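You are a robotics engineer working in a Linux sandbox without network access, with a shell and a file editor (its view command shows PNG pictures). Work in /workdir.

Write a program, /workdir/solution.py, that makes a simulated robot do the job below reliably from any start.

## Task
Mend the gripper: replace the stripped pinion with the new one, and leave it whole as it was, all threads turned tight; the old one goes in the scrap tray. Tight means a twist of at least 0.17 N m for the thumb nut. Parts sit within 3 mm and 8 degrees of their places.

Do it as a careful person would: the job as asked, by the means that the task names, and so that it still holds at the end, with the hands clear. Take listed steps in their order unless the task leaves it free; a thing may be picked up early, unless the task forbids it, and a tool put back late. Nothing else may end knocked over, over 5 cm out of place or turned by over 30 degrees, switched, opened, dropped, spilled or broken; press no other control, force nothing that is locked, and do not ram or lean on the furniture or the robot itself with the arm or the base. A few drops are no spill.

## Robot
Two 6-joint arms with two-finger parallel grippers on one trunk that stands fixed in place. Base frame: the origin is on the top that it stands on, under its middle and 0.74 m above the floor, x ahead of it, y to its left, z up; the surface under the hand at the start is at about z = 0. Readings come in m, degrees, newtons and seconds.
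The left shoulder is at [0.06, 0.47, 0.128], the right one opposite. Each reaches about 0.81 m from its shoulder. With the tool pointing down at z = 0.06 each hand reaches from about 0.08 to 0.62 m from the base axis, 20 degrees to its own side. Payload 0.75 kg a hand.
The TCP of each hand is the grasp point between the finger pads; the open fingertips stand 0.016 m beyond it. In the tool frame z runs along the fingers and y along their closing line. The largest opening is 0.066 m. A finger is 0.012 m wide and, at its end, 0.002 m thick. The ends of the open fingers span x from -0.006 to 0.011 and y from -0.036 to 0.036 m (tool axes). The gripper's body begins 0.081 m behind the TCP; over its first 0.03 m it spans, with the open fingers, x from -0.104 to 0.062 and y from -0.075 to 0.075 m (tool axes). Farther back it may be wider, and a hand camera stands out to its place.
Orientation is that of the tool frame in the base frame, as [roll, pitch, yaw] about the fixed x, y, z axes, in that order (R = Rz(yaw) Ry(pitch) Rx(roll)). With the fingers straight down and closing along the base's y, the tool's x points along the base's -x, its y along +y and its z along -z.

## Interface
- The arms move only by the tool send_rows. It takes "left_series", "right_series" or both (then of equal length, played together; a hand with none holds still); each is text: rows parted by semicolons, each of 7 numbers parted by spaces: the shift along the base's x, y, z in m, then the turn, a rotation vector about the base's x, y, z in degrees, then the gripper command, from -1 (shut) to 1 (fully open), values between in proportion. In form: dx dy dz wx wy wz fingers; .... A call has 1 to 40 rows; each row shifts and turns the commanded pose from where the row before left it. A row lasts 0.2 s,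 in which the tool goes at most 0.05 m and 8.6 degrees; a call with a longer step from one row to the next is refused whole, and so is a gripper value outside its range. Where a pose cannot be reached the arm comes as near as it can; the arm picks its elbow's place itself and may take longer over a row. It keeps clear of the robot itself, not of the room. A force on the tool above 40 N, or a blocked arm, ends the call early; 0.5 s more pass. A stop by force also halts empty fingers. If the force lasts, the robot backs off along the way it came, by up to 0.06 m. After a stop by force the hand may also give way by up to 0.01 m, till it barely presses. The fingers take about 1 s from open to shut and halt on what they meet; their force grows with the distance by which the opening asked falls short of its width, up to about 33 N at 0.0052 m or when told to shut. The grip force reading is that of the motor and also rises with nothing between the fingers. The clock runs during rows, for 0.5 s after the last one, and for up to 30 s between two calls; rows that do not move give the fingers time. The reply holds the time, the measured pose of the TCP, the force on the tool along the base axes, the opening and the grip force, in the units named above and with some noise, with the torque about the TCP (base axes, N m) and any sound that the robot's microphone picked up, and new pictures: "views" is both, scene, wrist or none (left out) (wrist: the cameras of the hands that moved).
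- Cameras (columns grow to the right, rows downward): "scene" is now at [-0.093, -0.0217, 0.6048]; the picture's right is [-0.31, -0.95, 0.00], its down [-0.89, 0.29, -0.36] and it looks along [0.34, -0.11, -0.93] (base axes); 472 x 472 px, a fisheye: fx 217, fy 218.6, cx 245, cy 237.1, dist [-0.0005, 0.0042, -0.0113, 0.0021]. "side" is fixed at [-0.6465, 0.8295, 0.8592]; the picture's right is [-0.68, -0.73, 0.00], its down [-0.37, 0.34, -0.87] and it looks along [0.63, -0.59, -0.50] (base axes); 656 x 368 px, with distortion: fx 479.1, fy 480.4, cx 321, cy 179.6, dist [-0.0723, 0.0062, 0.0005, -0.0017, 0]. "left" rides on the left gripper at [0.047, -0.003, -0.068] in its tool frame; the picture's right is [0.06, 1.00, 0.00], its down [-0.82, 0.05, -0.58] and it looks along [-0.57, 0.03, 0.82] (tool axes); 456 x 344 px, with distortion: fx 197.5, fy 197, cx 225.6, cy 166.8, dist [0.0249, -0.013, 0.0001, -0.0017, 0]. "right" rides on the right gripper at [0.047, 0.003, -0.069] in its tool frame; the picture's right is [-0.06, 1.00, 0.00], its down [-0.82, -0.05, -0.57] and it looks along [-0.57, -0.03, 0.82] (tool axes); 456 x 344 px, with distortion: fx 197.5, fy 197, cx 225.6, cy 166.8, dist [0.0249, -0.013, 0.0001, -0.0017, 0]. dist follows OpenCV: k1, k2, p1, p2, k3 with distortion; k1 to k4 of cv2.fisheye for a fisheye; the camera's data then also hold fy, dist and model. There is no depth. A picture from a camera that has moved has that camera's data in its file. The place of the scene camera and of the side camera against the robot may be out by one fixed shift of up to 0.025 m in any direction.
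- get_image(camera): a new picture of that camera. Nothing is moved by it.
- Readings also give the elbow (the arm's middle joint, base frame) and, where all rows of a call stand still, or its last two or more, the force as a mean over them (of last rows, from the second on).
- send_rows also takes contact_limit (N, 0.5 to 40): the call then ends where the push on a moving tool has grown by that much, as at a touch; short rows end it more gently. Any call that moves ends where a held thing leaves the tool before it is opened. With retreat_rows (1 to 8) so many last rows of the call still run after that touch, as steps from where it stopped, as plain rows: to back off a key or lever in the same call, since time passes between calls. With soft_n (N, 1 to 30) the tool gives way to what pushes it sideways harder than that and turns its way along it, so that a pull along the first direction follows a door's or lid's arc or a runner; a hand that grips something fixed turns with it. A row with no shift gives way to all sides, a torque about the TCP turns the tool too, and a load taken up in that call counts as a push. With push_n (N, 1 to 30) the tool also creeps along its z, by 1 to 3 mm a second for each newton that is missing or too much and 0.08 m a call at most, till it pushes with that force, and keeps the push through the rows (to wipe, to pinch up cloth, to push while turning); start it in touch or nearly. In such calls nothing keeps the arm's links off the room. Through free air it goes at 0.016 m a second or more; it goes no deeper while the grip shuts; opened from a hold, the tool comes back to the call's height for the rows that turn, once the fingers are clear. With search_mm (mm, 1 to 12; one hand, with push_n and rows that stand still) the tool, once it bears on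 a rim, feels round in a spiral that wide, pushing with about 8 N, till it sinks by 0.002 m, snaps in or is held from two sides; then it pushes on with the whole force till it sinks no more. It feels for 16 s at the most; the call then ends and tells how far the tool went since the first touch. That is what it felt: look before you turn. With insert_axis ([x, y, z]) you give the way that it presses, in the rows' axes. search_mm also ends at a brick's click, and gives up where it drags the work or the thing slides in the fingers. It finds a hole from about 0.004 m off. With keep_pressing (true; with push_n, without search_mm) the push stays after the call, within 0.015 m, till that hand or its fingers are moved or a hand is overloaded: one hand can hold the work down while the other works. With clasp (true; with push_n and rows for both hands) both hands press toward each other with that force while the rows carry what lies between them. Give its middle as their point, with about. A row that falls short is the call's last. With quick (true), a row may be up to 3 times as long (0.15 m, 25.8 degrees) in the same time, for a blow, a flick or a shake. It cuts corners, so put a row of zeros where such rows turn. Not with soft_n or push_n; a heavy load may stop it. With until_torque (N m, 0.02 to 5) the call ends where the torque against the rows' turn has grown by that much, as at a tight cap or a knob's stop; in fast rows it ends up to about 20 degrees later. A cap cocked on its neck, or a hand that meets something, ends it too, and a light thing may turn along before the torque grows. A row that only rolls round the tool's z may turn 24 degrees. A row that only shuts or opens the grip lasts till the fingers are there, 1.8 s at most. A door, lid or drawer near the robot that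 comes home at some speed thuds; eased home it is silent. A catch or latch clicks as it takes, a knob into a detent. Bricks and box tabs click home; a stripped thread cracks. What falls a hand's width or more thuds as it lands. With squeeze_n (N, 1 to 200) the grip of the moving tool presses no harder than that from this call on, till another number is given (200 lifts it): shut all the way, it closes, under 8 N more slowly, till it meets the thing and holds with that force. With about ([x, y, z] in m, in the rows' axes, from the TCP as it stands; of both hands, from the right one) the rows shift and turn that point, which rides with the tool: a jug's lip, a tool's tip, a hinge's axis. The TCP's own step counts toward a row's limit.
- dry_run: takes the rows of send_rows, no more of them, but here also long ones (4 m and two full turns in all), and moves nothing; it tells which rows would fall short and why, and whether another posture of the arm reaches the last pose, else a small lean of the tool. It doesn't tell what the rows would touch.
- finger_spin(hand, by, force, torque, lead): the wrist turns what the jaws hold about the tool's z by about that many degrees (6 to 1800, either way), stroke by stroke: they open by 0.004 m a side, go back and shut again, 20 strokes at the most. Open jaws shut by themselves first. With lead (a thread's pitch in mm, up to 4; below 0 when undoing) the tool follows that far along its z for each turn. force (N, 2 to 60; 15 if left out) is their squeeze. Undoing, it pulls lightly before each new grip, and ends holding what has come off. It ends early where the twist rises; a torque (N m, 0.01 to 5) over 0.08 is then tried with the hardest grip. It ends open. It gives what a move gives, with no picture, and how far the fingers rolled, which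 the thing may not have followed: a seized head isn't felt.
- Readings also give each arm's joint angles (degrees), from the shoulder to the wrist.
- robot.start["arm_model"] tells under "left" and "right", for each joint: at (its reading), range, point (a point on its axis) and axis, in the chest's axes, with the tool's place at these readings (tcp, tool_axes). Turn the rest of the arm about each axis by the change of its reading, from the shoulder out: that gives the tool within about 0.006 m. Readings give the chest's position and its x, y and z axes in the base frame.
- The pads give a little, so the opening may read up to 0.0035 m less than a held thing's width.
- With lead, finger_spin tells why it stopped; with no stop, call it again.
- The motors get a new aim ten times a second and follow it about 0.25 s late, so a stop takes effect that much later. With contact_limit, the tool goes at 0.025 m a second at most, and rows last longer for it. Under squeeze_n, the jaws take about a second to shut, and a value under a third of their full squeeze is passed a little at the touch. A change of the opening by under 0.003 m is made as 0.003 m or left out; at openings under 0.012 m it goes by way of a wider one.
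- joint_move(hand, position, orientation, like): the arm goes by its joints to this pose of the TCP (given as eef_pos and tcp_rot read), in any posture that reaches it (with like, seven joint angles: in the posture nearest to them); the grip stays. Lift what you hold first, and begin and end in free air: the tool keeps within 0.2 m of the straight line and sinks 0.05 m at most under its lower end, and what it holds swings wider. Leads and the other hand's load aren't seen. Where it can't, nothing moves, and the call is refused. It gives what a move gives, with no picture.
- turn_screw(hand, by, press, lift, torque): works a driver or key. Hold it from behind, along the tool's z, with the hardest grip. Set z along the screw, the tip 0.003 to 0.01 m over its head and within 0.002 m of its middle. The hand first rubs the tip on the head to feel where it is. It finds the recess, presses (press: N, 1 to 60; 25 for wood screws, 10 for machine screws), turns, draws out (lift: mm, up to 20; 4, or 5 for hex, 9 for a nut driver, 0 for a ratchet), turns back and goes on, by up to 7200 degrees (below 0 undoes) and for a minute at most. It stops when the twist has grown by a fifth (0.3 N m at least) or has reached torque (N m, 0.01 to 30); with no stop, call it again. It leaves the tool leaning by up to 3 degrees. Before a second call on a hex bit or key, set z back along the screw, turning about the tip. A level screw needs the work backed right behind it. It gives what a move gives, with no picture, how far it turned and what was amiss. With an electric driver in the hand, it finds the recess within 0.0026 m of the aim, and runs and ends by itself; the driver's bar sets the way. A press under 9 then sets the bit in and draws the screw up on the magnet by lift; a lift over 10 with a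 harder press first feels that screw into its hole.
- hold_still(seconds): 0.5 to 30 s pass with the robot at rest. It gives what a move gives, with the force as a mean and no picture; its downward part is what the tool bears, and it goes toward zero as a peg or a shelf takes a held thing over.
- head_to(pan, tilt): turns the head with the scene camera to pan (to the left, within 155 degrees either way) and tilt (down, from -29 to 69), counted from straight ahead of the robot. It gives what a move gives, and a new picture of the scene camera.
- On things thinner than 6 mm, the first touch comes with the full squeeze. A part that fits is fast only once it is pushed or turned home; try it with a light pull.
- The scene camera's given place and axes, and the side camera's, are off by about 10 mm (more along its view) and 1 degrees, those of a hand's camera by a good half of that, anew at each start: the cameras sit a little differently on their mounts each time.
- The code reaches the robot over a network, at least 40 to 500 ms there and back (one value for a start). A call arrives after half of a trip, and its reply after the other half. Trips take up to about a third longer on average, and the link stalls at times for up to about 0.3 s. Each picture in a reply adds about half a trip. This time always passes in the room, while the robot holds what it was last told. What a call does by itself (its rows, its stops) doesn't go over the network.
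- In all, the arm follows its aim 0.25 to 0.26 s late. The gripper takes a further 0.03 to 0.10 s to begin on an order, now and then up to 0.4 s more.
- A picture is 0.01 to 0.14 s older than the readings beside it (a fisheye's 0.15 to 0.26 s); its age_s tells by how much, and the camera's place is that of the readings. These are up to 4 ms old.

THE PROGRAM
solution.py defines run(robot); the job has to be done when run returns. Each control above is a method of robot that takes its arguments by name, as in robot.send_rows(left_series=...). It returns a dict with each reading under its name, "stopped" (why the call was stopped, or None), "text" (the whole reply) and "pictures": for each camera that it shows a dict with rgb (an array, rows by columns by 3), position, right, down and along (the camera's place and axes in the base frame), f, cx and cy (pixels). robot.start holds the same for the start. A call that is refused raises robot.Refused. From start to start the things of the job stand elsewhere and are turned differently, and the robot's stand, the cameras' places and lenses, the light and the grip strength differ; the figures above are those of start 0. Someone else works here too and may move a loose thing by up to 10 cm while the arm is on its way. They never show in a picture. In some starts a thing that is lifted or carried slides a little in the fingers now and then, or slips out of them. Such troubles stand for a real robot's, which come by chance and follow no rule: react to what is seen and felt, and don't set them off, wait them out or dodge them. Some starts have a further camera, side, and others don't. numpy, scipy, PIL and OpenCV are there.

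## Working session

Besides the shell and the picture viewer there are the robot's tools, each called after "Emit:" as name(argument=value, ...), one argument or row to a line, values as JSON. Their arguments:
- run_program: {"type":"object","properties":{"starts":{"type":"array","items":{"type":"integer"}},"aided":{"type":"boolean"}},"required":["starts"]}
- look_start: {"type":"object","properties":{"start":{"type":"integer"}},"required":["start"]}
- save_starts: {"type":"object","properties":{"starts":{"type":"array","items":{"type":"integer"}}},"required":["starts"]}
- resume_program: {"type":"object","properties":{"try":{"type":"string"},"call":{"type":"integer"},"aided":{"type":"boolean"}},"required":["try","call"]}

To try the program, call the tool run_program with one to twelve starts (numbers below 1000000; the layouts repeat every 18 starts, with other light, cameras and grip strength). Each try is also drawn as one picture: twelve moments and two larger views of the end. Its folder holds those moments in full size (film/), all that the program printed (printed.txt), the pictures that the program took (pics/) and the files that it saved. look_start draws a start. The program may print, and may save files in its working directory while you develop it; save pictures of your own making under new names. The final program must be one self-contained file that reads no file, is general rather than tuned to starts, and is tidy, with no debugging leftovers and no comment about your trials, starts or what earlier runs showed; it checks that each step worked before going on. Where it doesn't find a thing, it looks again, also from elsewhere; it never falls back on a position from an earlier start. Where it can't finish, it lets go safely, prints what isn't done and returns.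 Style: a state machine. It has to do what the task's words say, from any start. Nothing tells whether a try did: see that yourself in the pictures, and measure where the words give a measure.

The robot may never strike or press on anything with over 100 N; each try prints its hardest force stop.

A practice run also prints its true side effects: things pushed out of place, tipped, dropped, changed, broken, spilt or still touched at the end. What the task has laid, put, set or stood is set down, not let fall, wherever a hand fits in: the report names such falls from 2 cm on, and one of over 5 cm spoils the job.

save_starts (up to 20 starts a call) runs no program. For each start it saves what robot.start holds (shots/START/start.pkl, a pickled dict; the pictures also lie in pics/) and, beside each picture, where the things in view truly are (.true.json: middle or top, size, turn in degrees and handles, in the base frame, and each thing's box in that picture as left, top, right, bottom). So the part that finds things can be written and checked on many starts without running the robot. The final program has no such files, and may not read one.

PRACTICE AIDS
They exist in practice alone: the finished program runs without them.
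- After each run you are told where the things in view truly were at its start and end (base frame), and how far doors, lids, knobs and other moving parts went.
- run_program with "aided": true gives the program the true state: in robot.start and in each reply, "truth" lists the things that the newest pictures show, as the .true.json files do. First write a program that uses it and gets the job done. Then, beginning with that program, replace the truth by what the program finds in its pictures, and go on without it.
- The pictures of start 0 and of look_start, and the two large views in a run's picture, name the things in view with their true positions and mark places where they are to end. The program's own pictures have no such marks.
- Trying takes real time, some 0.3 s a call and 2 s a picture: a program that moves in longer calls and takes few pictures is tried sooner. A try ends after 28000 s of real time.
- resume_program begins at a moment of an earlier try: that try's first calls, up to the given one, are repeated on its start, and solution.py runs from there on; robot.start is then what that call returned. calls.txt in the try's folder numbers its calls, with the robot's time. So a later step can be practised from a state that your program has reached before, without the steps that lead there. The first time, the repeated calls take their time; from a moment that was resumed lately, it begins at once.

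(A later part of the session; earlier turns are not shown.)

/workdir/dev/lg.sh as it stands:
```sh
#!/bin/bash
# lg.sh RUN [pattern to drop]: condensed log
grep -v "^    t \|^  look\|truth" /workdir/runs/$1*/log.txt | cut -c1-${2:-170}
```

```bash
cd /workdir; grep -h "DROP\|LANDED" runs/019_start1*/log.txt | paste - - | sed 's/DROP //; s/LANDED.*\[(\[/ -> /' | cut -c1-130 | awk '{print}' | sort | cut -c1-120; for s in 112 115; do n=$(grep -n "force on the tool passed" runs/019_start$s/log.txt | head -1 | cut -d: -f1); sed -n "$((n-8)),$((n))p" runs/019_start$s/log.txt | grep -v truth | cut -c1-130 | sed 's/np.float64//g'; done
```

```text
bridge plate from [ 217.66 -283.95  138.15] False	 -> 0.221, -0.291, 0.004], 0)]
bridge plate from [ 247.25 -150.45  209.33] False	 -> 0.23, -0.177, 0.004], 0)]
bridge plate from [ 266.31 -339.66  187.49] False	 -> 0.262, -0.356, 0.004], 0)]
bridge plate from [ 273.26 -380.41  186.1 ] False	 -> 0.286, -0.376, 0.004], 0)]
bridge plate from [ 281.91 -146.74  161.76] False	 -> 0.275, -0.165, 0.004], 0)]
bridge plate from [ 282.84 -337.69  187.6 ] False	 -> 0.269, -0.32, 0.004], 0)]
bridge plate from [ 302.85 -369.42   92.54] False	 -> 0.299, -0.369, 0.004], 0)]
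bridge plate from [ 303.25 -228.88  193.62] False	 -> 0.312, -0.222, 0.004], 0)]
bridge plate from [ 332.78 -249.31  132.62] False	 -> 0.315, -0.25, 0.004], 0)]
bridge plate from [ 337.83 -428.32  146.54] False	 -> 0.318, -0.431, 0.004], 0)]
bush from [ 111.39 -281.43  126.37] False	 -> 0.118, -0.281, 0.006], 0)]
bush from [ 136.58 -100.05  193.36] True	 -> 0.13, -0.088, 0.088], 0)]
bush from [ 94.99  87.49 207.51] True	 -> 0.218, 0.048, 0.01], 90)]
bush from [107.49  70.75 188.5 ] True	 -> 0.1, 0.063, 0.08], 0)]
bush from [109.81 -35.43 174.51] True	 -> 0.057, 0.06, 0.006], 180)]
bush from [114.4   49.77 198.64] True	 -> 0.122, 0.043, 0.092], 90)]
bush from [150.35  10.65 193.73] True	 -> 0.074, 0.002, 0.006], 0)]
bush from [150.59  -9.64 182.49] True	LANDED bush []
bush from [165.24  17.96 183.66] True	LANDED bush []
bush from [174.88 -67.87 182.32] True	LANDED bush []
far thumb nut from [ 162.94 -105.57  198.9 ] False	 -> 0.014, -0.081, 0.011], 57)]
far thumb nut from [ 167.56 -243.25  135.49] False	 -> 0.13, -0.379, 0.012], 91)]
far thumb nut from [ 200.72 -127.44  140.49] False	 -> 0.213, 0.112, 0.012], 90)]
far thumb nut from [ 222.   -181.22   87.86] False	 -> 0.199, -0.164, 0.01], 180)]
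far thumb nut from [ 255.56 -132.67  176.09] False	 -> 0.26, -0.115, 0.01], 0)]
far thumb nut from [ 306.11 -256.96  141.83] False	 -> 0.292, -0.294, 0.012], 90)]
far thumb nut from [123.3   23.67 171.24] True	 -> 0.144, 0.06, 0.088], 157)]
far thumb nut from [168.21   7.89 211.37] True	 -> 0.091, 0.062, 0.018], 180)]
far thumb nut from [171.   -35.86 205.23] True	 -> 0.056, -0.138, 0.011], 57)]
far thumb nut from [245.77 -99.95 176.26] False	 -> 0.255, -0.113, 0.01], 0)]
near thumb nut from [  48.29 -207.29  120.95] False	 -> 0.043, -0.175, 0.012], 90)]
near thumb nut from [  89.43 -113.3   141.85] False	 -> 0.106, -0.128, 0.01], 0)]
near thumb nut from [ 196.03 -121.39  126.98] False	 -> 0.288, -0.297, 0.01], 0)]
near thumb nut from [ 201.78 -138.65   95.81] False	 -> 0.145, -0.097, 0.011], 57)]
near thumb nut from [ 245.49 -275.87  123.64] False	 -> 0.19, -0.294, 0.012], 90)]
near thumb nut from [ 254.05 -210.59  164.25] False	 -> 0.236, -0.21, 0.012], 90)]
near thumb nut from [ 271.82 -259.83  195.23] False	 -> 0.233, -0.314, 0.011], 57)]
near thumb nut from [ 279.48 -186.58  201.34] False	 -> 0.165, -0.32, 0.01], 0)]
near thumb nut from [ 307.22 -339.4   157.15] False	 -> 0.198, -0.226, 0.011], 57)]
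near thumb nut from [161.07 -58.47 190.02] True	 -> 0.161, -0.065, 0.124], 0)]
new pinion from [ 170.72 -125.44  168.32] False	 -> 0.163, -0.06, 0.014], 16)]
new pinion from [ 233.13 -275.78  156.66] False	 -> 0.227, -0.279, 0.01], 0)]
new pinion from [ 91.4 202.8 171.9] False	 -> 0.01, 0.158, 0.01], 0)]
new pinion from [105.7  87.9 141.3] False	 -> 0.107, 0.052, 0.01], 180)]
new pinion from [133.7 132.4 178.6] False	 -> 0.124, 0.13, 0.01], 0)]
new pinion from [139.1 172.5 188.8] False	 -> 0.094, 0.201, 0.01], 0)]
new pinion from [143.5 209.  158.2] False	 -> 0.147, 0.175, 0.01], 180)]
new pinion from [200.5 273.   99.1] False	 -> 0.262, 0.29, 0.01], 0)]
new pinion from [202.05 215.56 199.07] False	 -> 0.23, 0.138, 0.013], 121)]
new pinion from [231.8  83.2 202.1] False	 -> 0.237, 0.098, 0.01], 0)]
new pinion from [271.7 352.8 161. ] False	 -> 0.27, 0.337, 0.01], 0)]
stripped pinion from [  97.97 -125.53  197.55] False	 -> 0.148, -0.171, 0.013], 121)]
stripped pinion from [  98.77 -222.86  138.95] False	 -> 0.074, -0.224, 0.013], 120)]
stripped pinion from [ 243.7  -317.93  127.05] False	 -> 0.261, -0.317, 0.01], 0)]
stripped pinion from [ 273.12 -263.16   95.37] False	 -> 0.301, -0.269, 0.01], 0)]
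stripped pinion from [ 301.44 -383.    176.74] False	 -> 0.305, -0.378, 0.01], 0)]
stripped pinion from [ 309.82 -399.35   91.18] False	 -> 0.308, -0.41, 0.01], 0)]
stripped pinion from [127.61  55.33 184.7 ] True	 -> 0.055, 0.078, 0.01], 180)]
stripped pinion from [127.86  48.05 180.51] True	 -> 0.256, 0.115, 0.01], 0)]
stripped pinion from [154.17   8.31 198.11] True	 -> 0.263, -0.209, 0.013], 122)]
stripped pinion from [155.78 -30.14 205.27] True	 -> 0.148, -0.036, 0.084], 180)]
    track  True [((0.68), 902), ((0.3), 350), ((0.26), 370)] 3 err [ 0.6  -1.36 -2.93] [-2.85 -1.67  1.62] 0.3s
    see_on_pin near thumb nut True [((0.68), 116), ((0.67), 115), ((0.67), 115)] 3 rise 4.38 0.1s
    t 689.0 r p [ 95.1  37.3 141. ] r [  0.1   0.3 -71.8] gap 33.9 gf 0.1 F [0.5, 12.1, 4.3] tw -0.04 q5 158.5 
    t 690.7 r p [ 95.   37.3 140.8] r [  0.    0.3 -71.7] gap 23.8 gf 33.0 F [-1.0, -4.0, 0.3] tw -0.01 q5 158.4 
    t 694.7 r p [ 94.8  38.4 141.4] r [  0.3  -0.3 108.1] gap 23.8 gf 33.4 F [1.5, 17.2, 8.0] tw -0.07 q5 -21.2 
    t 696.4 r p [ 94.8  38.4 141.5] r [  0.1  -0.4 108.1] gap 23.8 gf 32.7 F [-0.8, -18.6, -20.7] tw 0.04 q5 -21.2 
    t 698.0 r p [ 94.8  38.4 141.5] r [ -0.1  -0.1 108.1] gap 23.8 gf 33.2 F [-1.5, -18.7, -25.7] tw 0.01 q5 -21.2 
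    t 699.4 r p [ 94.8  38.5 141.4] r [ -0.6   0.6 108. ] gap 23.8 gf 33.1 F [1.2, 4.5, 2.5] tw -0.01 q5 -21.1 stopped in row 4 (r
    track  True [((0.68), 570), ((0.25), 208), ((0.23), 191)] 3 err [ 0.6 -0.7 -1.3] [-0.   -0.83 -0.2 ] 0.3s
    see_on_pin far thumb nut True [((0.67), 116), ((0.66), 115), ((0.66), 114)] 3 rise 5.01 0.1s
    t 407.7 r p [178.4  27.9 139.4] r [ -0.2  -0.1 -81.4] gap 33.8 gf 0.0 F [0.3, 3.8, -0.5] tw -0.04 q5 157.6 
    t 409.2 r p [177.5  28.5 139.4] r [ -0.1   0.  -81.3] gap 23.0 gf 32.5 F [2.2, 9.4, 2.1] tw -0.02 q5 157.5 
    t 413.2 r p [177.5  27.4 139.7] r [-0.3  0.2 98.8] gap 23.0 gf 32.8 F [3.1, 14.8, 4.8] tw -0.04 q5 -22.5 
    t 414.8 r p [177.5  27.4 139.8] r [-0.5  0.5 98.8] gap 23.0 gf 32.6 F [-5.3, -25.0, -20.9] tw -0.04 q5 -22.5 
    t 416.4 r p [177.5  27.5 139.9] r [-0.7  0.8 98.9] gap 22.7 gf 33.1 F [-6.8, -25.1, -22.9] tw -0.01 q5 -22.5 
    t 417.8 r p [177.5  27.6 139.9] r [-0.9  1.4 98.9] gap 22.7 gf 32.8 F [2.1, 8.5, 4.2] tw 0.03 q5 -22.6 stopped in row 4 (right
```

```bash
cd /workdir; dev/lg.sh 019_start114 200 | sed 's/np.float64//g' | sed -n 1,45p; echo; dev/lg.sh 019_start120 200 | sed 's/np.float64//g' | sed -n 1,16p
```

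```text
STATE 0 survey new pinion loose t 0.0 calls 2
STATE 1 register new pinion loose t 20.7 calls 15
    track  True [((0.76), 1342)] 1 err [-0.88  2.41  4.02] [2.22 2.79 1.73] 0.2s
    spot new pinion False [((0.24), 109), ((0.24), 108), ((0.24), 108)] 108 3.8s
    track  True [((0.73), 1274)] 1 err [-1.49  1.34  3.12] [1.84 3.19 1.12] 0.2s
    spot new pinion True [((0.66), 200), ((0.64), 205), ((0.62), 184)] 270 at [218.2    1.48  82.01] tilt 43.4 yaw 76.4 7.8s
    track  True [((0.69), 678), ((0.22), 205), ((0.21), 219)] 3 err [-0.52  1.19  4.49] [1.97 2.94 0.82] 0.3s
    spot new pinion True [((0.6), 303), ((0.59), 298), ((0.59), 298)] 270 at [284.83  18.35  -2.1 ] tilt 0.8 yaw 109.4 6.7s
STATE 2 pick_up new pinion loose t 91.5 calls 47
    track  True [((0.79), 295)] 1 err [ 1.26 -1.11  7.12] [2.22 2.48 1.57] 0.0s
    see_again new pinion True [((0.74), 307)] 1 at [284.12  17.09   0.32] tilt 0.5 yaw 109.2 0.0s
    track  True [((0.66), 504), ((0.47), 366), ((0.41), 320)] 3 err [3.33 1.34 7.63] [ 3.64  1.46 -0.15] 0.2s
    see_again new pinion True [((0.89), 298)] 1 at [283.2   18.2   -2.64] tilt 0.6 yaw 109.5 0.0s
    track  True [((0.64), 141), ((0.56), 128), ((0.53), 114)] 3 err [2.66 0.9  6.68] [ 4.53  0.97 -0.52] 0.1s
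    see_again new pinion True [((0.87), 334)] 1 at [282.74  18.05  -3.48] tilt 0.3 yaw 109.4 0.0s
    track  False [((0.68), 119), ((0.68), 118)] 2 err [2.66 0.9  6.68] [ 4.53  0.97 -0.52] 0.1s
    see_again new pinion True [((0.77), 303)] 1 at [282.06  17.4   -2.26] tilt 0.5 yaw 109.6 0.0s
    track  False [((0.89), 105), ((0.68), 104)] 2 err [2.66 0.9  6.68] [ 4.53  0.97 -0.52] 0.1s
    see_again new pinion True [((0.82), 292)] 1 at [282.22  16.69  -2.36] tilt 1.5 yaw 109.8 0.0s
STATE 3 lift new pinion loose t 145.3 calls 71
STATE 4 carry new pinion loose t 151.4 calls 74
    track  True [((0.93), 138), ((0.93), 136), ((0.93), 136)] 5 err [ -8.68 -13.44  -9.48] [  5.01 -12.69  -0.1 ] 0.2s
    see_hold new pinion True [((0.69), 159), ((0.43), 98)] 2 hold [-4.72  0.13 28.08] [  35.64  -11.16 -150.47] 0.0s
      TEXT heard: thud
DROP new pinion from [ 170.72 -125.44  168.32] False
    track  False [((0.19), 173), ((0.08), 98)] 2 err [ -8.68 -13.44  -9.48] [  5.01 -12.69  -0.1 ] 0.2s
LANDED new pinion [([0.163, -0.06, 0.014], 16)]
    track  False [((0.23), 287), ((0.08), 124)] 2 err [ -8.68 -13.44  -9.48] [  5.01 -12.69  -0.1 ] 0.3s
    track  False [((0.19), 305), ((0.11), 181)] 2 err [ -8.68 -13.44  -9.48] [  5.01 -12.69  -0.1 ] 0.4s
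STATE 5 take_off far thumb nut loose t 221.3 calls 113
TROUBLE take_off Trouble('no hand can get at the far thumb nut')
STATE 6 recover far thumb nut loose t 221.3 calls 113
STATE 7 locate far thumb nut loose t 229.6 calls 116
    track  False [((0.35), 79), ((0.25), 65), ((0.17), 120)] 19 err [ -8.68 -13.44  -9.48] [  5.01 -12.69  -0.1 ] 2.8s
TROUBLE locate Trouble("the fixture isn't seen")
STATE 8 recover far thumb nut loose t 237.5 calls 121
STATE 9 locate far thumb nut loose t 245.5 calls 124
STATE 10 pick_up far thumb nut loose t 245.5 calls 124
    spot far thumb nut False [((0.45), 45), ((0.45), 45), ((0.44), 58)] 120 1.7s
    spot far thumb nut False [((0.35), 61), ((0.33), 59), ((0.31), 65)] 60 1.0s
    track  True [((0.99), 128)] 1 err [-5.61  2.23  0.4 ] [ 0.41 -1.7   3.45] 0.0s
    spot far thumb nut False [((0.52), 102), ((0.35), 52), ((0.35), 62)] 60 1.0s
    track  True [((0.71), 1144)] 1 err [6.35 5.94 6.56] [0.02 2.17 3.34] 0.2s
    spot far thumb nut False [((0.58), 37), ((0.55), 38), ((0.54), 44)] 165 2.2s
    track  True [((0.67), 1058), ((0.24), 368), ((0.21), 332)] 3 err [6.69 5.67 4.8 ] [-0.43  2.11  3.76] 0.4s

STATE 0 survey new pinion loose t 0.0 calls 2
STATE 1 register new pinion loose t 19.1 calls 14
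    track  True [((0.7), 1296)] 1 err [-2.22 -4.1   0.34] [ 1.83  0.59 -0.27] 0.2s
    spot new pinion True [((0.9), 350), ((0.86), 340), ((0.86), 339)] 135 at [ 80.91 245.77  -2.17] tilt 1.5 yaw -155.1 3.9s
    spot new pinion False [((0.5), 200), ((0.5), 185), ((0.49), 186)] 108 at [ 80.91 245.77  -2.17] tilt 1.5 yaw -155.1 3.4s
    spot new pinion False [((0.16), 44), ((0.16), 43), ((0.14), 38)] 108 at [ 80.91 245.77  -2.17] tilt 1.5 yaw -155.1 3.2s
    track  True [((0.97), 128)] 1 err [-6.23  0.88  0.17] [ 0.1  -2.2   0.21] 0.0s
    spot new pinion False [((0.21), 102), ((0.18), 97), ((0.18), 96)] 108 at [ 80.91 245.77  -2.17] tilt 1.5 yaw -155.1 3.1s
    track  True [((0.7), 1061), ((0.18), 309)] 2 err [ 0.09 -7.93 -2.09] [-1.32  1.07  0.12] 0.4s
    spot new pinion True [((0.55), 119), ((0.52), 96), ((0.47), 96)] 270 at [170.44  87.44  85.94] tilt 51.4 yaw -2.3 7.9s
    track  True [((0.65), 511), ((0.26), 194), ((0.22), 188)] 3 err [ 2.48 -7.37 -2.11] [-1.66  1.01  0.67] 0.3s
    spot new pinion False [((0.23), 26), ((0.19), 26), ((0.18), 73)] 189 at [170.44  87.44  85.94] tilt 51.4 yaw -2.3 4.5s
    track  True [((0.7), 1169)] 1 err [ 1.72 -6.98 -2.32] [-1.57  0.94  0.41] 0.2s
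    spot new pinion True [((0.68), 167), ((0.68), 166), ((0.68), 166)] 297 at [ 78.85 237.06  -2.13] tilt 0.7 yaw 102.1 7.8s
    spot new pinion False [((0.58), 223), ((0.48), 182), ((0.47), 182)] 108 at [ 78.85 237.06  -2.13] tilt 0.7 yaw 102.1 3.0s
    spot new pinion False [((0.23), 79), ((0.22), 77), ((0.22), 74)] 108 at [ 78.85 237.06  -2.13] tilt 0.7 yaw 102.1 3.3s
```

```bash
cd /workdir; wc -l src/*; cat src/10_vision.py src/20_models.py
```

```text
  266 src/10_vision.py
  144 src/20_models.py
   75 src/25_map.py
  282 src/30_hand.py
  162 src/40_bench.py
  211 src/50_eyes.py
  527 src/60_job.py
 1667 total
import contextlib
import itertools

import cv2
import numpy as np
from scipy.spatial import ConvexHull
from scipy.spatial.transform import Rotation

X, Y, Z = np.eye(3)


# ---------------------------------------------------------------- geometry

def rot(vector):
    return Rotation.from_rotvec(vector, degrees=True).as_matrix()


def turn_of(matrix):
    return Rotation.from_matrix(matrix[:3, :3]).as_rotvec(degrees=True)


def pose(place=(0, 0, 0), axes=None):
    matrix = np.eye(4)
    matrix[:3, 3] = place
    if axes is not None:
        matrix[:3, :3] = axes
    return matrix


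def inv(matrix):
    return pose(-matrix[:3, :3].T @ matrix[:3, 3], matrix[:3, :3].T)


def apply(matrix, points):
    return np.asarray(points, float) @ matrix[:3, :3].T + matrix[:3, 3]


def unit(vectors):
    return vectors / np.maximum(np.linalg.norm(vectors, axis=-1, keepdims=True), 1e-9)


def circle(x, y, z, radius, count, phase=0.0):
    angles = np.radians(phase) + np.arange(count) * 2 * np.pi / count
    return np.c_[x + radius * np.cos(angles), y + radius * np.sin(angles), np.full(count, z)]


def rectangle(x0, x1, y0, y1, z):
    return np.array([(x0, y0, z), (x1, y0, z), (x1, y1, z), (x0, y1, z)], float)


class Shape:
    """Edge samples, to be matched in pictures, and convex solids, which hide things."""

    def __init__(self, step=1.3):
        self.step = step
        self.rows = np.zeros((0, 8))      # point, tangent, radius of a round flank, weight
        self.solids = []

    def line(self, a, b, radius=0.0, weight=1.0):
        a, b = np.array(a, float), np.array(b, float)
        count = max(1, int(np.linalg.norm(b - a) / self.step))
        points = a + np.outer((np.arange(count) + 0.5) / count, b - a)
        rest = np.tile([*unit(b - a), radius, weight], (count, 1))
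        self.rows = np.vstack([self.rows, np.c_[points, rest]])

    def loop(self, corners, weight=1.0):
        for a, b in zip(corners, np.roll(corners, -1, axis=0)):
            self.line(a, b, weight=weight)

    def ring(self, x, y, z, radius, weight=1.0):
        points = circle(x, y, z, radius, max(12, int(2 * np.pi * radius / self.step)))
        tangents = unit(np.cross(Z, points - (x, y, z)))
        self.rows = np.vstack([self.rows, np.c_[points, tangents, np.tile([0, weight], (len(points), 1))]])

    def rod(self, a, b, radius, weight=1.0):
        self.line(a, b, radius, weight)
        self.line(a, b, -radius, weight)

    def solid(self, *point_sets):
        planes = ConvexHull(np.vstack(point_sets)).equations
        self.solids.append(planes[np.unique(planes.round(4), axis=0, return_index=True)[1]])

    def prism(self, lower, upper, weight=1.0):
        self.solid(lower, upper)
        self.loop(lower, weight)
        self.loop(upper, weight)
        for a, b in zip(lower, upper):
            self.line(a, b, weight=weight)

    def box(self, x0, x1, y0, y1, z0, z1, weight=1.0):
        self.prism(rectangle(x0, x1, y0, y1, z0), rectangle(x0, x1, y0, y1, z1), weight)

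    def cylinder(self, x, y, z0, z1, radius, weight=1.0):
        self.solid(circle(x, y, z0, radius, 18), circle(x, y, z1, radius, 18))
        self.ring(x, y, z0, radius, weight)
        self.ring(x, y, z1, radius, weight)
        self.rod((x, y, z0), (x, y, z1), radius, weight)

    def add(self, other, where=np.eye(4)):
        rows = other.rows.copy()
        rows[:, :3] = apply(where, rows[:, :3])
        rows[:, 3:6] = rows[:, 3:6] @ where[:3, :3].T
        self.rows = np.vstack([self.rows, rows])
        self.solids += [planes @ inv(where) for planes in other.solids]
        return self

    def contour(self, in_camera):
        """The edge samples and their tangents in the camera's frame."""
        points = apply(in_camera, self.rows[:, :3])
        tangents = self.rows[:, 3:6] @ in_camera[:3, :3].T
        radius = self.rows[:, 6:7]
        across = points - tangents * np.sum(points * tangents, axis=1, keepdims=True)
        sine = np.minimum(abs(radius) / np.maximum(np.linalg.norm(across, axis=1, keepdims=True), 1e-6), 1)
        side = unit(np.cross(tangents, points))
        return points + radius * np.sqrt(1 - sine ** 2) * side - abs(radius) * sine * unit(across), tangents

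    def hides(self, in_camera, points, margin):
        """Which points of the camera's frame lie behind the solids, grown by margin."""
        if not self.solids or not len(points):
            return np.zeros(len(points), bool)
        planes = np.vstack(self.solids) @ inv(in_camera)
        starts = np.cumsum([0] + [len(s) for s in self.solids[:-1]])
        slope = (points @ planes[:, :3].T).astype(np.float32)
        slope[slope == 0] = 1e-9
        cut = (margin - planes[:, 3]).astype(np.float32) / slope
        enter = np.maximum.reduceat(np.where(slope < 0, cut, 0), starts, axis=1)
        leave = np.minimum.reduceat(np.where(slope > 0, cut, 1), starts, axis=1)
        return (enter < leave).any(axis=1)


# ---------------------------------------------------------------- pictures

class View:
    """One picture with its lens."""

    def __init__(self, picture):
        self.rgb = np.ascontiguousarray(picture["rgb"])
        self.size = np.array(self.rgb.shape[1::-1])
        self.focal = np.array([picture["f"], picture.get("fy", picture["f"])])
        self.centre = np.array([picture["cx"], picture["cy"]])
        self.dist = np.array(picture.get("dist", np.zeros(5)), float)
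        self.fisheye = picture.get("model") == "fisheye"
        self.given = pose(1000 * np.array(picture["position"]), Rotation.from_matrix(
            np.array([picture["right"], picture["down"], picture["along"]]).T).as_matrix())
        self.smooth = cv2.GaussianBlur(self.rgb.astype(np.float32), (0, 0), 0.7)

    def project(self, points):
        points = np.atleast_2d(points)
        flat = points[:, :2] / np.maximum(points[:, 2:], 1e-3)
        square = np.sum(flat ** 2, axis=1, keepdims=True)
        if self.fisheye:
            angle = np.arctan(np.sqrt(square))
            bent = angle * (1 + sum(k * angle ** (2 * i + 2) for i, k in enumerate(self.dist)))
            return self.centre + self.focal * unit(flat) * bent
        k1, k2, p1, p2, k3 = self.dist
        square = np.minimum(square, 3.0)
        x, y = flat[:, :1], flat[:, 1:]
        skew = np.c_[2 * p1 * x * y + p2 * (square + 2 * x * x), p1 * (square + 2 * y * y) + 2 * p2 * x * y]
        return self.centre + self.focal * (flat * (1 + square * (k1 + square * (k2 + square * k3))) + skew)

    def rays(self, pixels):
        pixels = np.array(pixels, float).reshape(-1, 1, 2)
        lens = np.array([[self.focal[0], 0, self.centre[0]], [0, self.focal[1], self.centre[1]], [0, 0, 1]])
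        undistort = cv2.fisheye.undistortPoints if self.fisheye else cv2.undistortPoints
        flat = undistort(pixels, lens, self.dist).reshape(-1, 2)
        return unit(np.c_[flat, np.ones(len(flat))])

    def inside(self, pixels, border=3):
        return np.all((pixels >= border) & (pixels < self.size - border), axis=-1)

    def colours(self, pixels):
        pixels = np.atleast_2d(pixels).astype(np.float32)
        grid = pixels if pixels.ndim == 3 else pixels[:, None]
        found = cv2.remap(self.smooth, grid, None, cv2.INTER_LINEAR, borderMode=cv2.BORDER_REPLICATE)
        return found.reshape(*pixels.shape[:-1], 3)

    def edges(self, pixels, normals, reach):
        """Along each normal: the offset and the clarity (0 to 1) of every edge within reach."""
        offsets = np.arange(-reach - 1.5, reach + 1.6, 0.5)
        line = pixels[:, None] + offsets[None, :, None] * normals[:, None]
        along = (normals[:, ::-1] * (1, -1))[:, None]
        profile = sum(self.colours(line + k * along) for k in (-1, 0, 1)) / 3
        slope = np.linalg.norm(profile[:, 2:] - profile[:, :-2], axis=2)
        twist = np.linalg.norm(self.colours(line + along) - self.colours(line - along), axis=2)[:, 2:-2] / 2
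        left, middle, right = slope[:, :-2], slope[:, 1:-1], slope[:, 2:]
        peak = (middle > left) & (middle >= right)
        shift = 0.25 * (left - right) / np.minimum(left - 2 * middle + right, -1e-6)
        floor = 4.0 + 0.05 * profile[:, 2:-2].mean(axis=2)
        clarity = middle ** 2 / (middle ** 2 + floor ** 2 + 4 * twist ** 2)
        return offsets[2:-2] + np.clip(shift, -0.5, 0.5), np.where(peak, clarity, 0) ** 2


def outline(view, shape, in_camera, keep=slice(None)):
    """The shape's edge samples: in the camera's frame, as pixels, and their normals in the picture."""
    points, tangents = (part[keep] for part in shape.contour(in_camera))
    pixels = view.project(points)
    along = unit(view.project(points + 0.05 * tangents) - pixels)
    return points, pixels, along[:, ::-1] * (1, -1)


def visible(view, shape, in_camera, screens):
    points, tangents = shape.contour(in_camera)
    keep = np.flatnonzero((points[:, 2] > 15) & view.inside(view.project(points)) & (shape.rows[:, 7] > 0)
                          & (abs(np.sum(unit(points) * tangents, axis=1)) < 0.985))
    for screen, where, margin in [*screens, (shape, in_camera, -0.15)]:
        keep = keep[~screen.hides(where, points[keep], margin)]
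    return keep


class Fit:
    def __init__(self, in_camera, support=0.0, count=0, spread=np.full(6, 99.0)):
        self.pose = in_camera     # the shape in the camera's frame
        self.support = support    # the share of its visible edges that the picture confirms
        self.count = count        # how many edge samples are confirmed
        self.spread = spread      # standard error of the turn and of the shift


def fit_shape(view, shape, guess, frame, sigma, screens=(), reaches=(5, 3, 2, 1.5, 1.5), start=None):
    """Move the shape from its guess till its edges lie on those of the picture.

    sigma says how far the guess may be out: three turns about, and three shifts along, the axes of frame.
    """
    weights = 1 / np.array(sigma, float) ** 2
    now = guess if start is None else start
    result = Fit(now)
    for reach in reaches:
        keep = visible(view, shape, now, screens)
        if len(keep) < 8:
            return Fit(now)
        points, pixels, normals = outline(view, shape, now, keep)
        offsets, clarity = view.edges(pixels, normals, reach)
        local = apply(inv(frame), points)
        moves = [np.radians(np.cross(axis, local)) for axis in (X, Y, Z)] + [X, Y, Z]
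        jacobian = np.stack([np.sum((view.project(points + 0.01 * move @ frame[:3, :3].T) - pixels) * normals, axis=1)
                             for move in moves], axis=1) / 0.01
        gone = inv(frame) @ now @ inv(guess) @ frame
        gone = np.r_[turn_of(gone), gone[:3, 3]]
        step = np.zeros(6)
        rows = np.arange(len(keep))
        for width in reach * np.array([0.6, 0.45, 0.35, 0.3]):
            misses = offsets - (jacobian @ step)[:, None]
            scores = clarity / (1 + (misses / width) ** 2) ** 2
            best = scores.argmax(axis=1)
            trust = scores[rows, best] * shape.rows[keep, 7] / max(width, 0.6) ** 2
            normal = jacobian.T @ (jacobian * trust[:, None]) + np.diag(weights)
            step = step + np.linalg.solve(normal, jacobian.T @ (trust * misses[rows, best]) - weights * (gone + step))
        now = frame @ pose(step[3:], rot(step[:3])) @ inv(frame) @ now
        good = (abs(misses[rows, best]) < 0.8) & (clarity[rows, best] > 0.15)
        result = Fit(now, good.mean(), int(good.sum()), np.sqrt(np.diag(np.linalg.inv(normal))))
    return result


def slide_shape(view, shape, guess, screens, reach):
    """The guess, shifted across the picture by up to reach pixels to where most of its edges are found."""
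    keep = visible(view, shape, guess, screens)
    if len(keep) < 8:
        return guess
    keep = keep[::1 + len(keep) // 500]
    points, pixels, normals = outline(view, shape, guess, keep)
    offsets, clarity = view.edges(pixels, normals, round(reach * 1.45))
    clarity = cv2.GaussianBlur(clarity.astype(np.float32), (0, 0), 2.5, sigmaY=0.01)
    steps = np.arange(-reach, reach + 1.0)
    shifts = np.stack(np.meshgrid(steps, steps), axis=-1).reshape(-1, 2)
    columns = np.round(2 * (shifts @ normals.T) + (clarity.shape[1] - 1) / 2).astype(int)
    best = shifts[clarity[np.arange(len(keep)), np.clip(columns, 0, clarity.shape[1] - 1)].sum(axis=1).argmax()]
    return pose((*(best * np.median(points[:, 2]) / view.focal), 0)) @ guess


# ---------------------------------------------------------------- the things (mm; origin under the middle, z up)

STUD_X = 36.0           # the studs stand on either side of the shaft
DECK = 74.0             # top of the housing
PLATE_TOP, SHAFT_TOP, STUD_TOP, JAW_TOP = 114.0, 117.0, 126.0, 151.5
TEETH = 14
RACK_PITCH = 2 * np.pi
LEAFLET_WIDTH, LEAFLET_HEIGHT, LEAFLET_LEAN = 420.0, 302.0, 28.5
TIP = 16.0              # fingertips beyond the TCP
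PAD_X = 2.5             # middle of the finger pads, along the tool's x


def pin_shape(radius, tip_radius, bottom, top):
    shape = Shape()
    shape.solid(circle(0, 0, bottom, radius, 12), circle(0, 0, top - 2, radius, 12), circle(0, 0, top, tip_radius, 12))
    shape.rod(bottom * Z, (top - 2) * Z, radius)
    shape.ring(0, 0, top, tip_radius)
    return shape


def fixture_shape():
    half = Shape()
    half.box(-15.7, 15.7, 54.4, 81.0, DECK, 89.6)
    jaw = [(60.3, 89.6), (80.9, 89.6), (80.9, 102.1), (67.1, JAW_TOP), (60.3, JAW_TOP)]
    half.prism(*[np.array([(x, y, z) for y, z in jaw]) for x in (-9.7, 9.7)])
    half.box(-8.9, 8.9, 57.4, 60.3, 120.2, JAW_TOP)
    half.solid(*[rectangle(-23.8, -16.5, -27.8, 79.8, z) for z in (DECK, 81.9)])
    for z in (DECK, 81.9):
        half.line((-23.8, -27.8, z), (-23.8, 79.8, z))
    for y in (-27.8, 79.8):
        half.line((-23.8, y, 81.9), (-16.5, y, 81.9))
    for y in RACK_PITCH * np.arange(-3.5, 8):
        for side in (-1, 1):
            half.line((-12.0, y + side * 0.7, 81.9), (-16.5, y + side * 2.4, 81.9))
    half.prism(circle(STUD_X, 0, DECK, 6.95, 6), circle(STUD_X, 0, 106, 6.95, 6))
    half.add(pin_shape(3.0, 2.0, 106, STUD_TOP), pose(STUD_X * X))
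    shape = Shape(1.9)
    core = [rectangle(-42.6, 42.6, -81.5, 81.5, z) for z in (41, DECK - 3)]
    bulge = unit(np.array([way for way in np.ndindex(3, 3, 3) if way != (1, 1, 1)]) - 1.0)
    shape.solid(*[corner + 3 * bulge for corner in np.vstack(core)])
    for lower, upper in zip(*core):
        shape.rod(lower, upper, 3)
    for corners in core:
        for a, b in zip(corners, np.roll(corners, 1, axis=0)):
            shape.rod(a, b, 3)
    shape.box(-63.5, 63.5, -73.6, 73.6, 0, 7.7)
    return shape.add(half).add(half, pose(axes=rot(180 * Z))).add(pin_shape(4.0, 2.6, DECK, SHAFT_TOP))


def plate_shape():
    shape = Shape()
    shape.box(-49, 49, -19.9, 19.9, 0, 8)
    for x, radius in ((-STUD_X, 3.8), (0, 4.9), (STUD_X, 3.8)):
        shape.ring(x, 0, 8, radius)
    return shape


def nut_shape():
    shape = Shape(0.9)
    shape.cylinder(0, 0, 0, 9.4, 6.55)
    shape.cylinder(0, 0, 9.4, 20, 12.5)
    for z in (0, 20):
        shape.ring(0, 0, z, 3.35)
    return shape


def bush_shape():
    shape = Shape(0.9)
    shape.cylinder(0, 0, 0, 11.4, 10.0)
    for z in (0, 11.4):
        shape.ring(0, 0, z, 4.4)
    return shape


def pinion_shape():
    """A tooth points along x."""
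    tooth, lower = Shape(0.9), np.array([(11.5, -1.85, 0), (16, -0.8, 0), (16, 0.8, 0), (11.5, 1.85, 0)])
    upper = lower + 8 * Z
    tooth.solid(lower, upper)
    for k in range(3):
        tooth.line(upper[k], upper[k + 1])
        tooth.line(lower[k], lower[k + 1], weight=0.4)
    for k in (1, 2):
        tooth.line(lower[k], upper[k], weight=0.6)
    shape = Shape(0.9)
    shape.solid(circle(0, 0, 0, 11.5, TEETH), circle(0, 0, 8, 11.5, TEETH))
    shape.cylinder(0, 0, 8, 20, 8.95)
    for z in (0, 20):
        shape.ring(0, 0, z, 4.25)
    for k in range(TEETH):
        shape.add(tooth, pose(axes=rot(k * 360 / TEETH * Z)))
    return shape


def leaflet_shape(inset=0.0, step=6.0):
    """A line round the leaflet, that far inside its edge; the origin is the middle of its foot."""
    shape, side = Shape(step), LEAFLET_WIDTH / 2 - inset
    shape.loop(rectangle(inset, LEAFLET_HEIGHT - inset, -side, side, 0) @ rot((90 - LEAFLET_LEAN) * Y))
    return shape


def fingers_shape(gap):
    """The robot's own fingers in the tool's frame."""
    shape = Shape(0.9)
    for side in (1, -1):
        finger = Shape(0.9)
        finger.line((-1.4, 0.2, TIP), (-22.5, 5.85, -45))
        finger.line((-1.4, 0.2, TIP), (8.6, 0.2, TIP), weight=3)
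        finger.line((8.6, 1.75, TIP), (16.0, 17, -20))
        shape.add(finger, pose((0, side * gap / 2, 0), np.diag([1.0, side, 1.0])))
    return shape


def finger_corners(gap):
    blade = [(-1.3, 0, TIP), (8.7, 0, TIP), (-1.3, 2, TIP), (8.7, 2, TIP),
             (-26, 6, -55), (23, 6, -45), (23, 28, -45), (-26, 28, -55)]
    root = [(x, y, z) for x, z in ((-19, -40), (18, -30), (28, -45), (28, -80), (-19, -80)) for y in (4, 40)]
    return [(np.array(points) + (0, gap / 2, 0)) * (1, side, 1) for side in (1, -1) for points in (blade, root)]


def fingers_bulk(gap):
    shape = Shape()
    for corners in finger_corners(gap):
        shape.solid(corners)
    return shape


def skin(solids, spacing):
    """Points all over the faces of convex solids, given by their corners."""
    points = [np.vstack(solids)]
    for corners in solids:
        for a, b, c in corners[ConvexHull(corners).simplices]:
            count = 1 + int(np.linalg.norm([b - a, c - a, c - b], axis=1).max() / spacing)
            u, v = np.nonzero(np.add.outer(range(count + 1), range(count + 1)) <= count)
            points.append(a + (np.outer(u, b - a) + np.outer(v, c - a)) / count)
    points = np.vstack(points)
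    return points[np.unique(np.round(points / spacing), axis=0, return_index=True)[1]]


BODY = skin([np.vstack([rectangle(*box[:4], z) for z in box[4:]]) for box in (
    (-40, 35, -76, 76, -115, -80), (-40, 40, -40, 40, -240, -115),
    (-105, -40, -26, 26, -140, -88), (34, 63, -16, 16, -92, -60))], 10.0)
```

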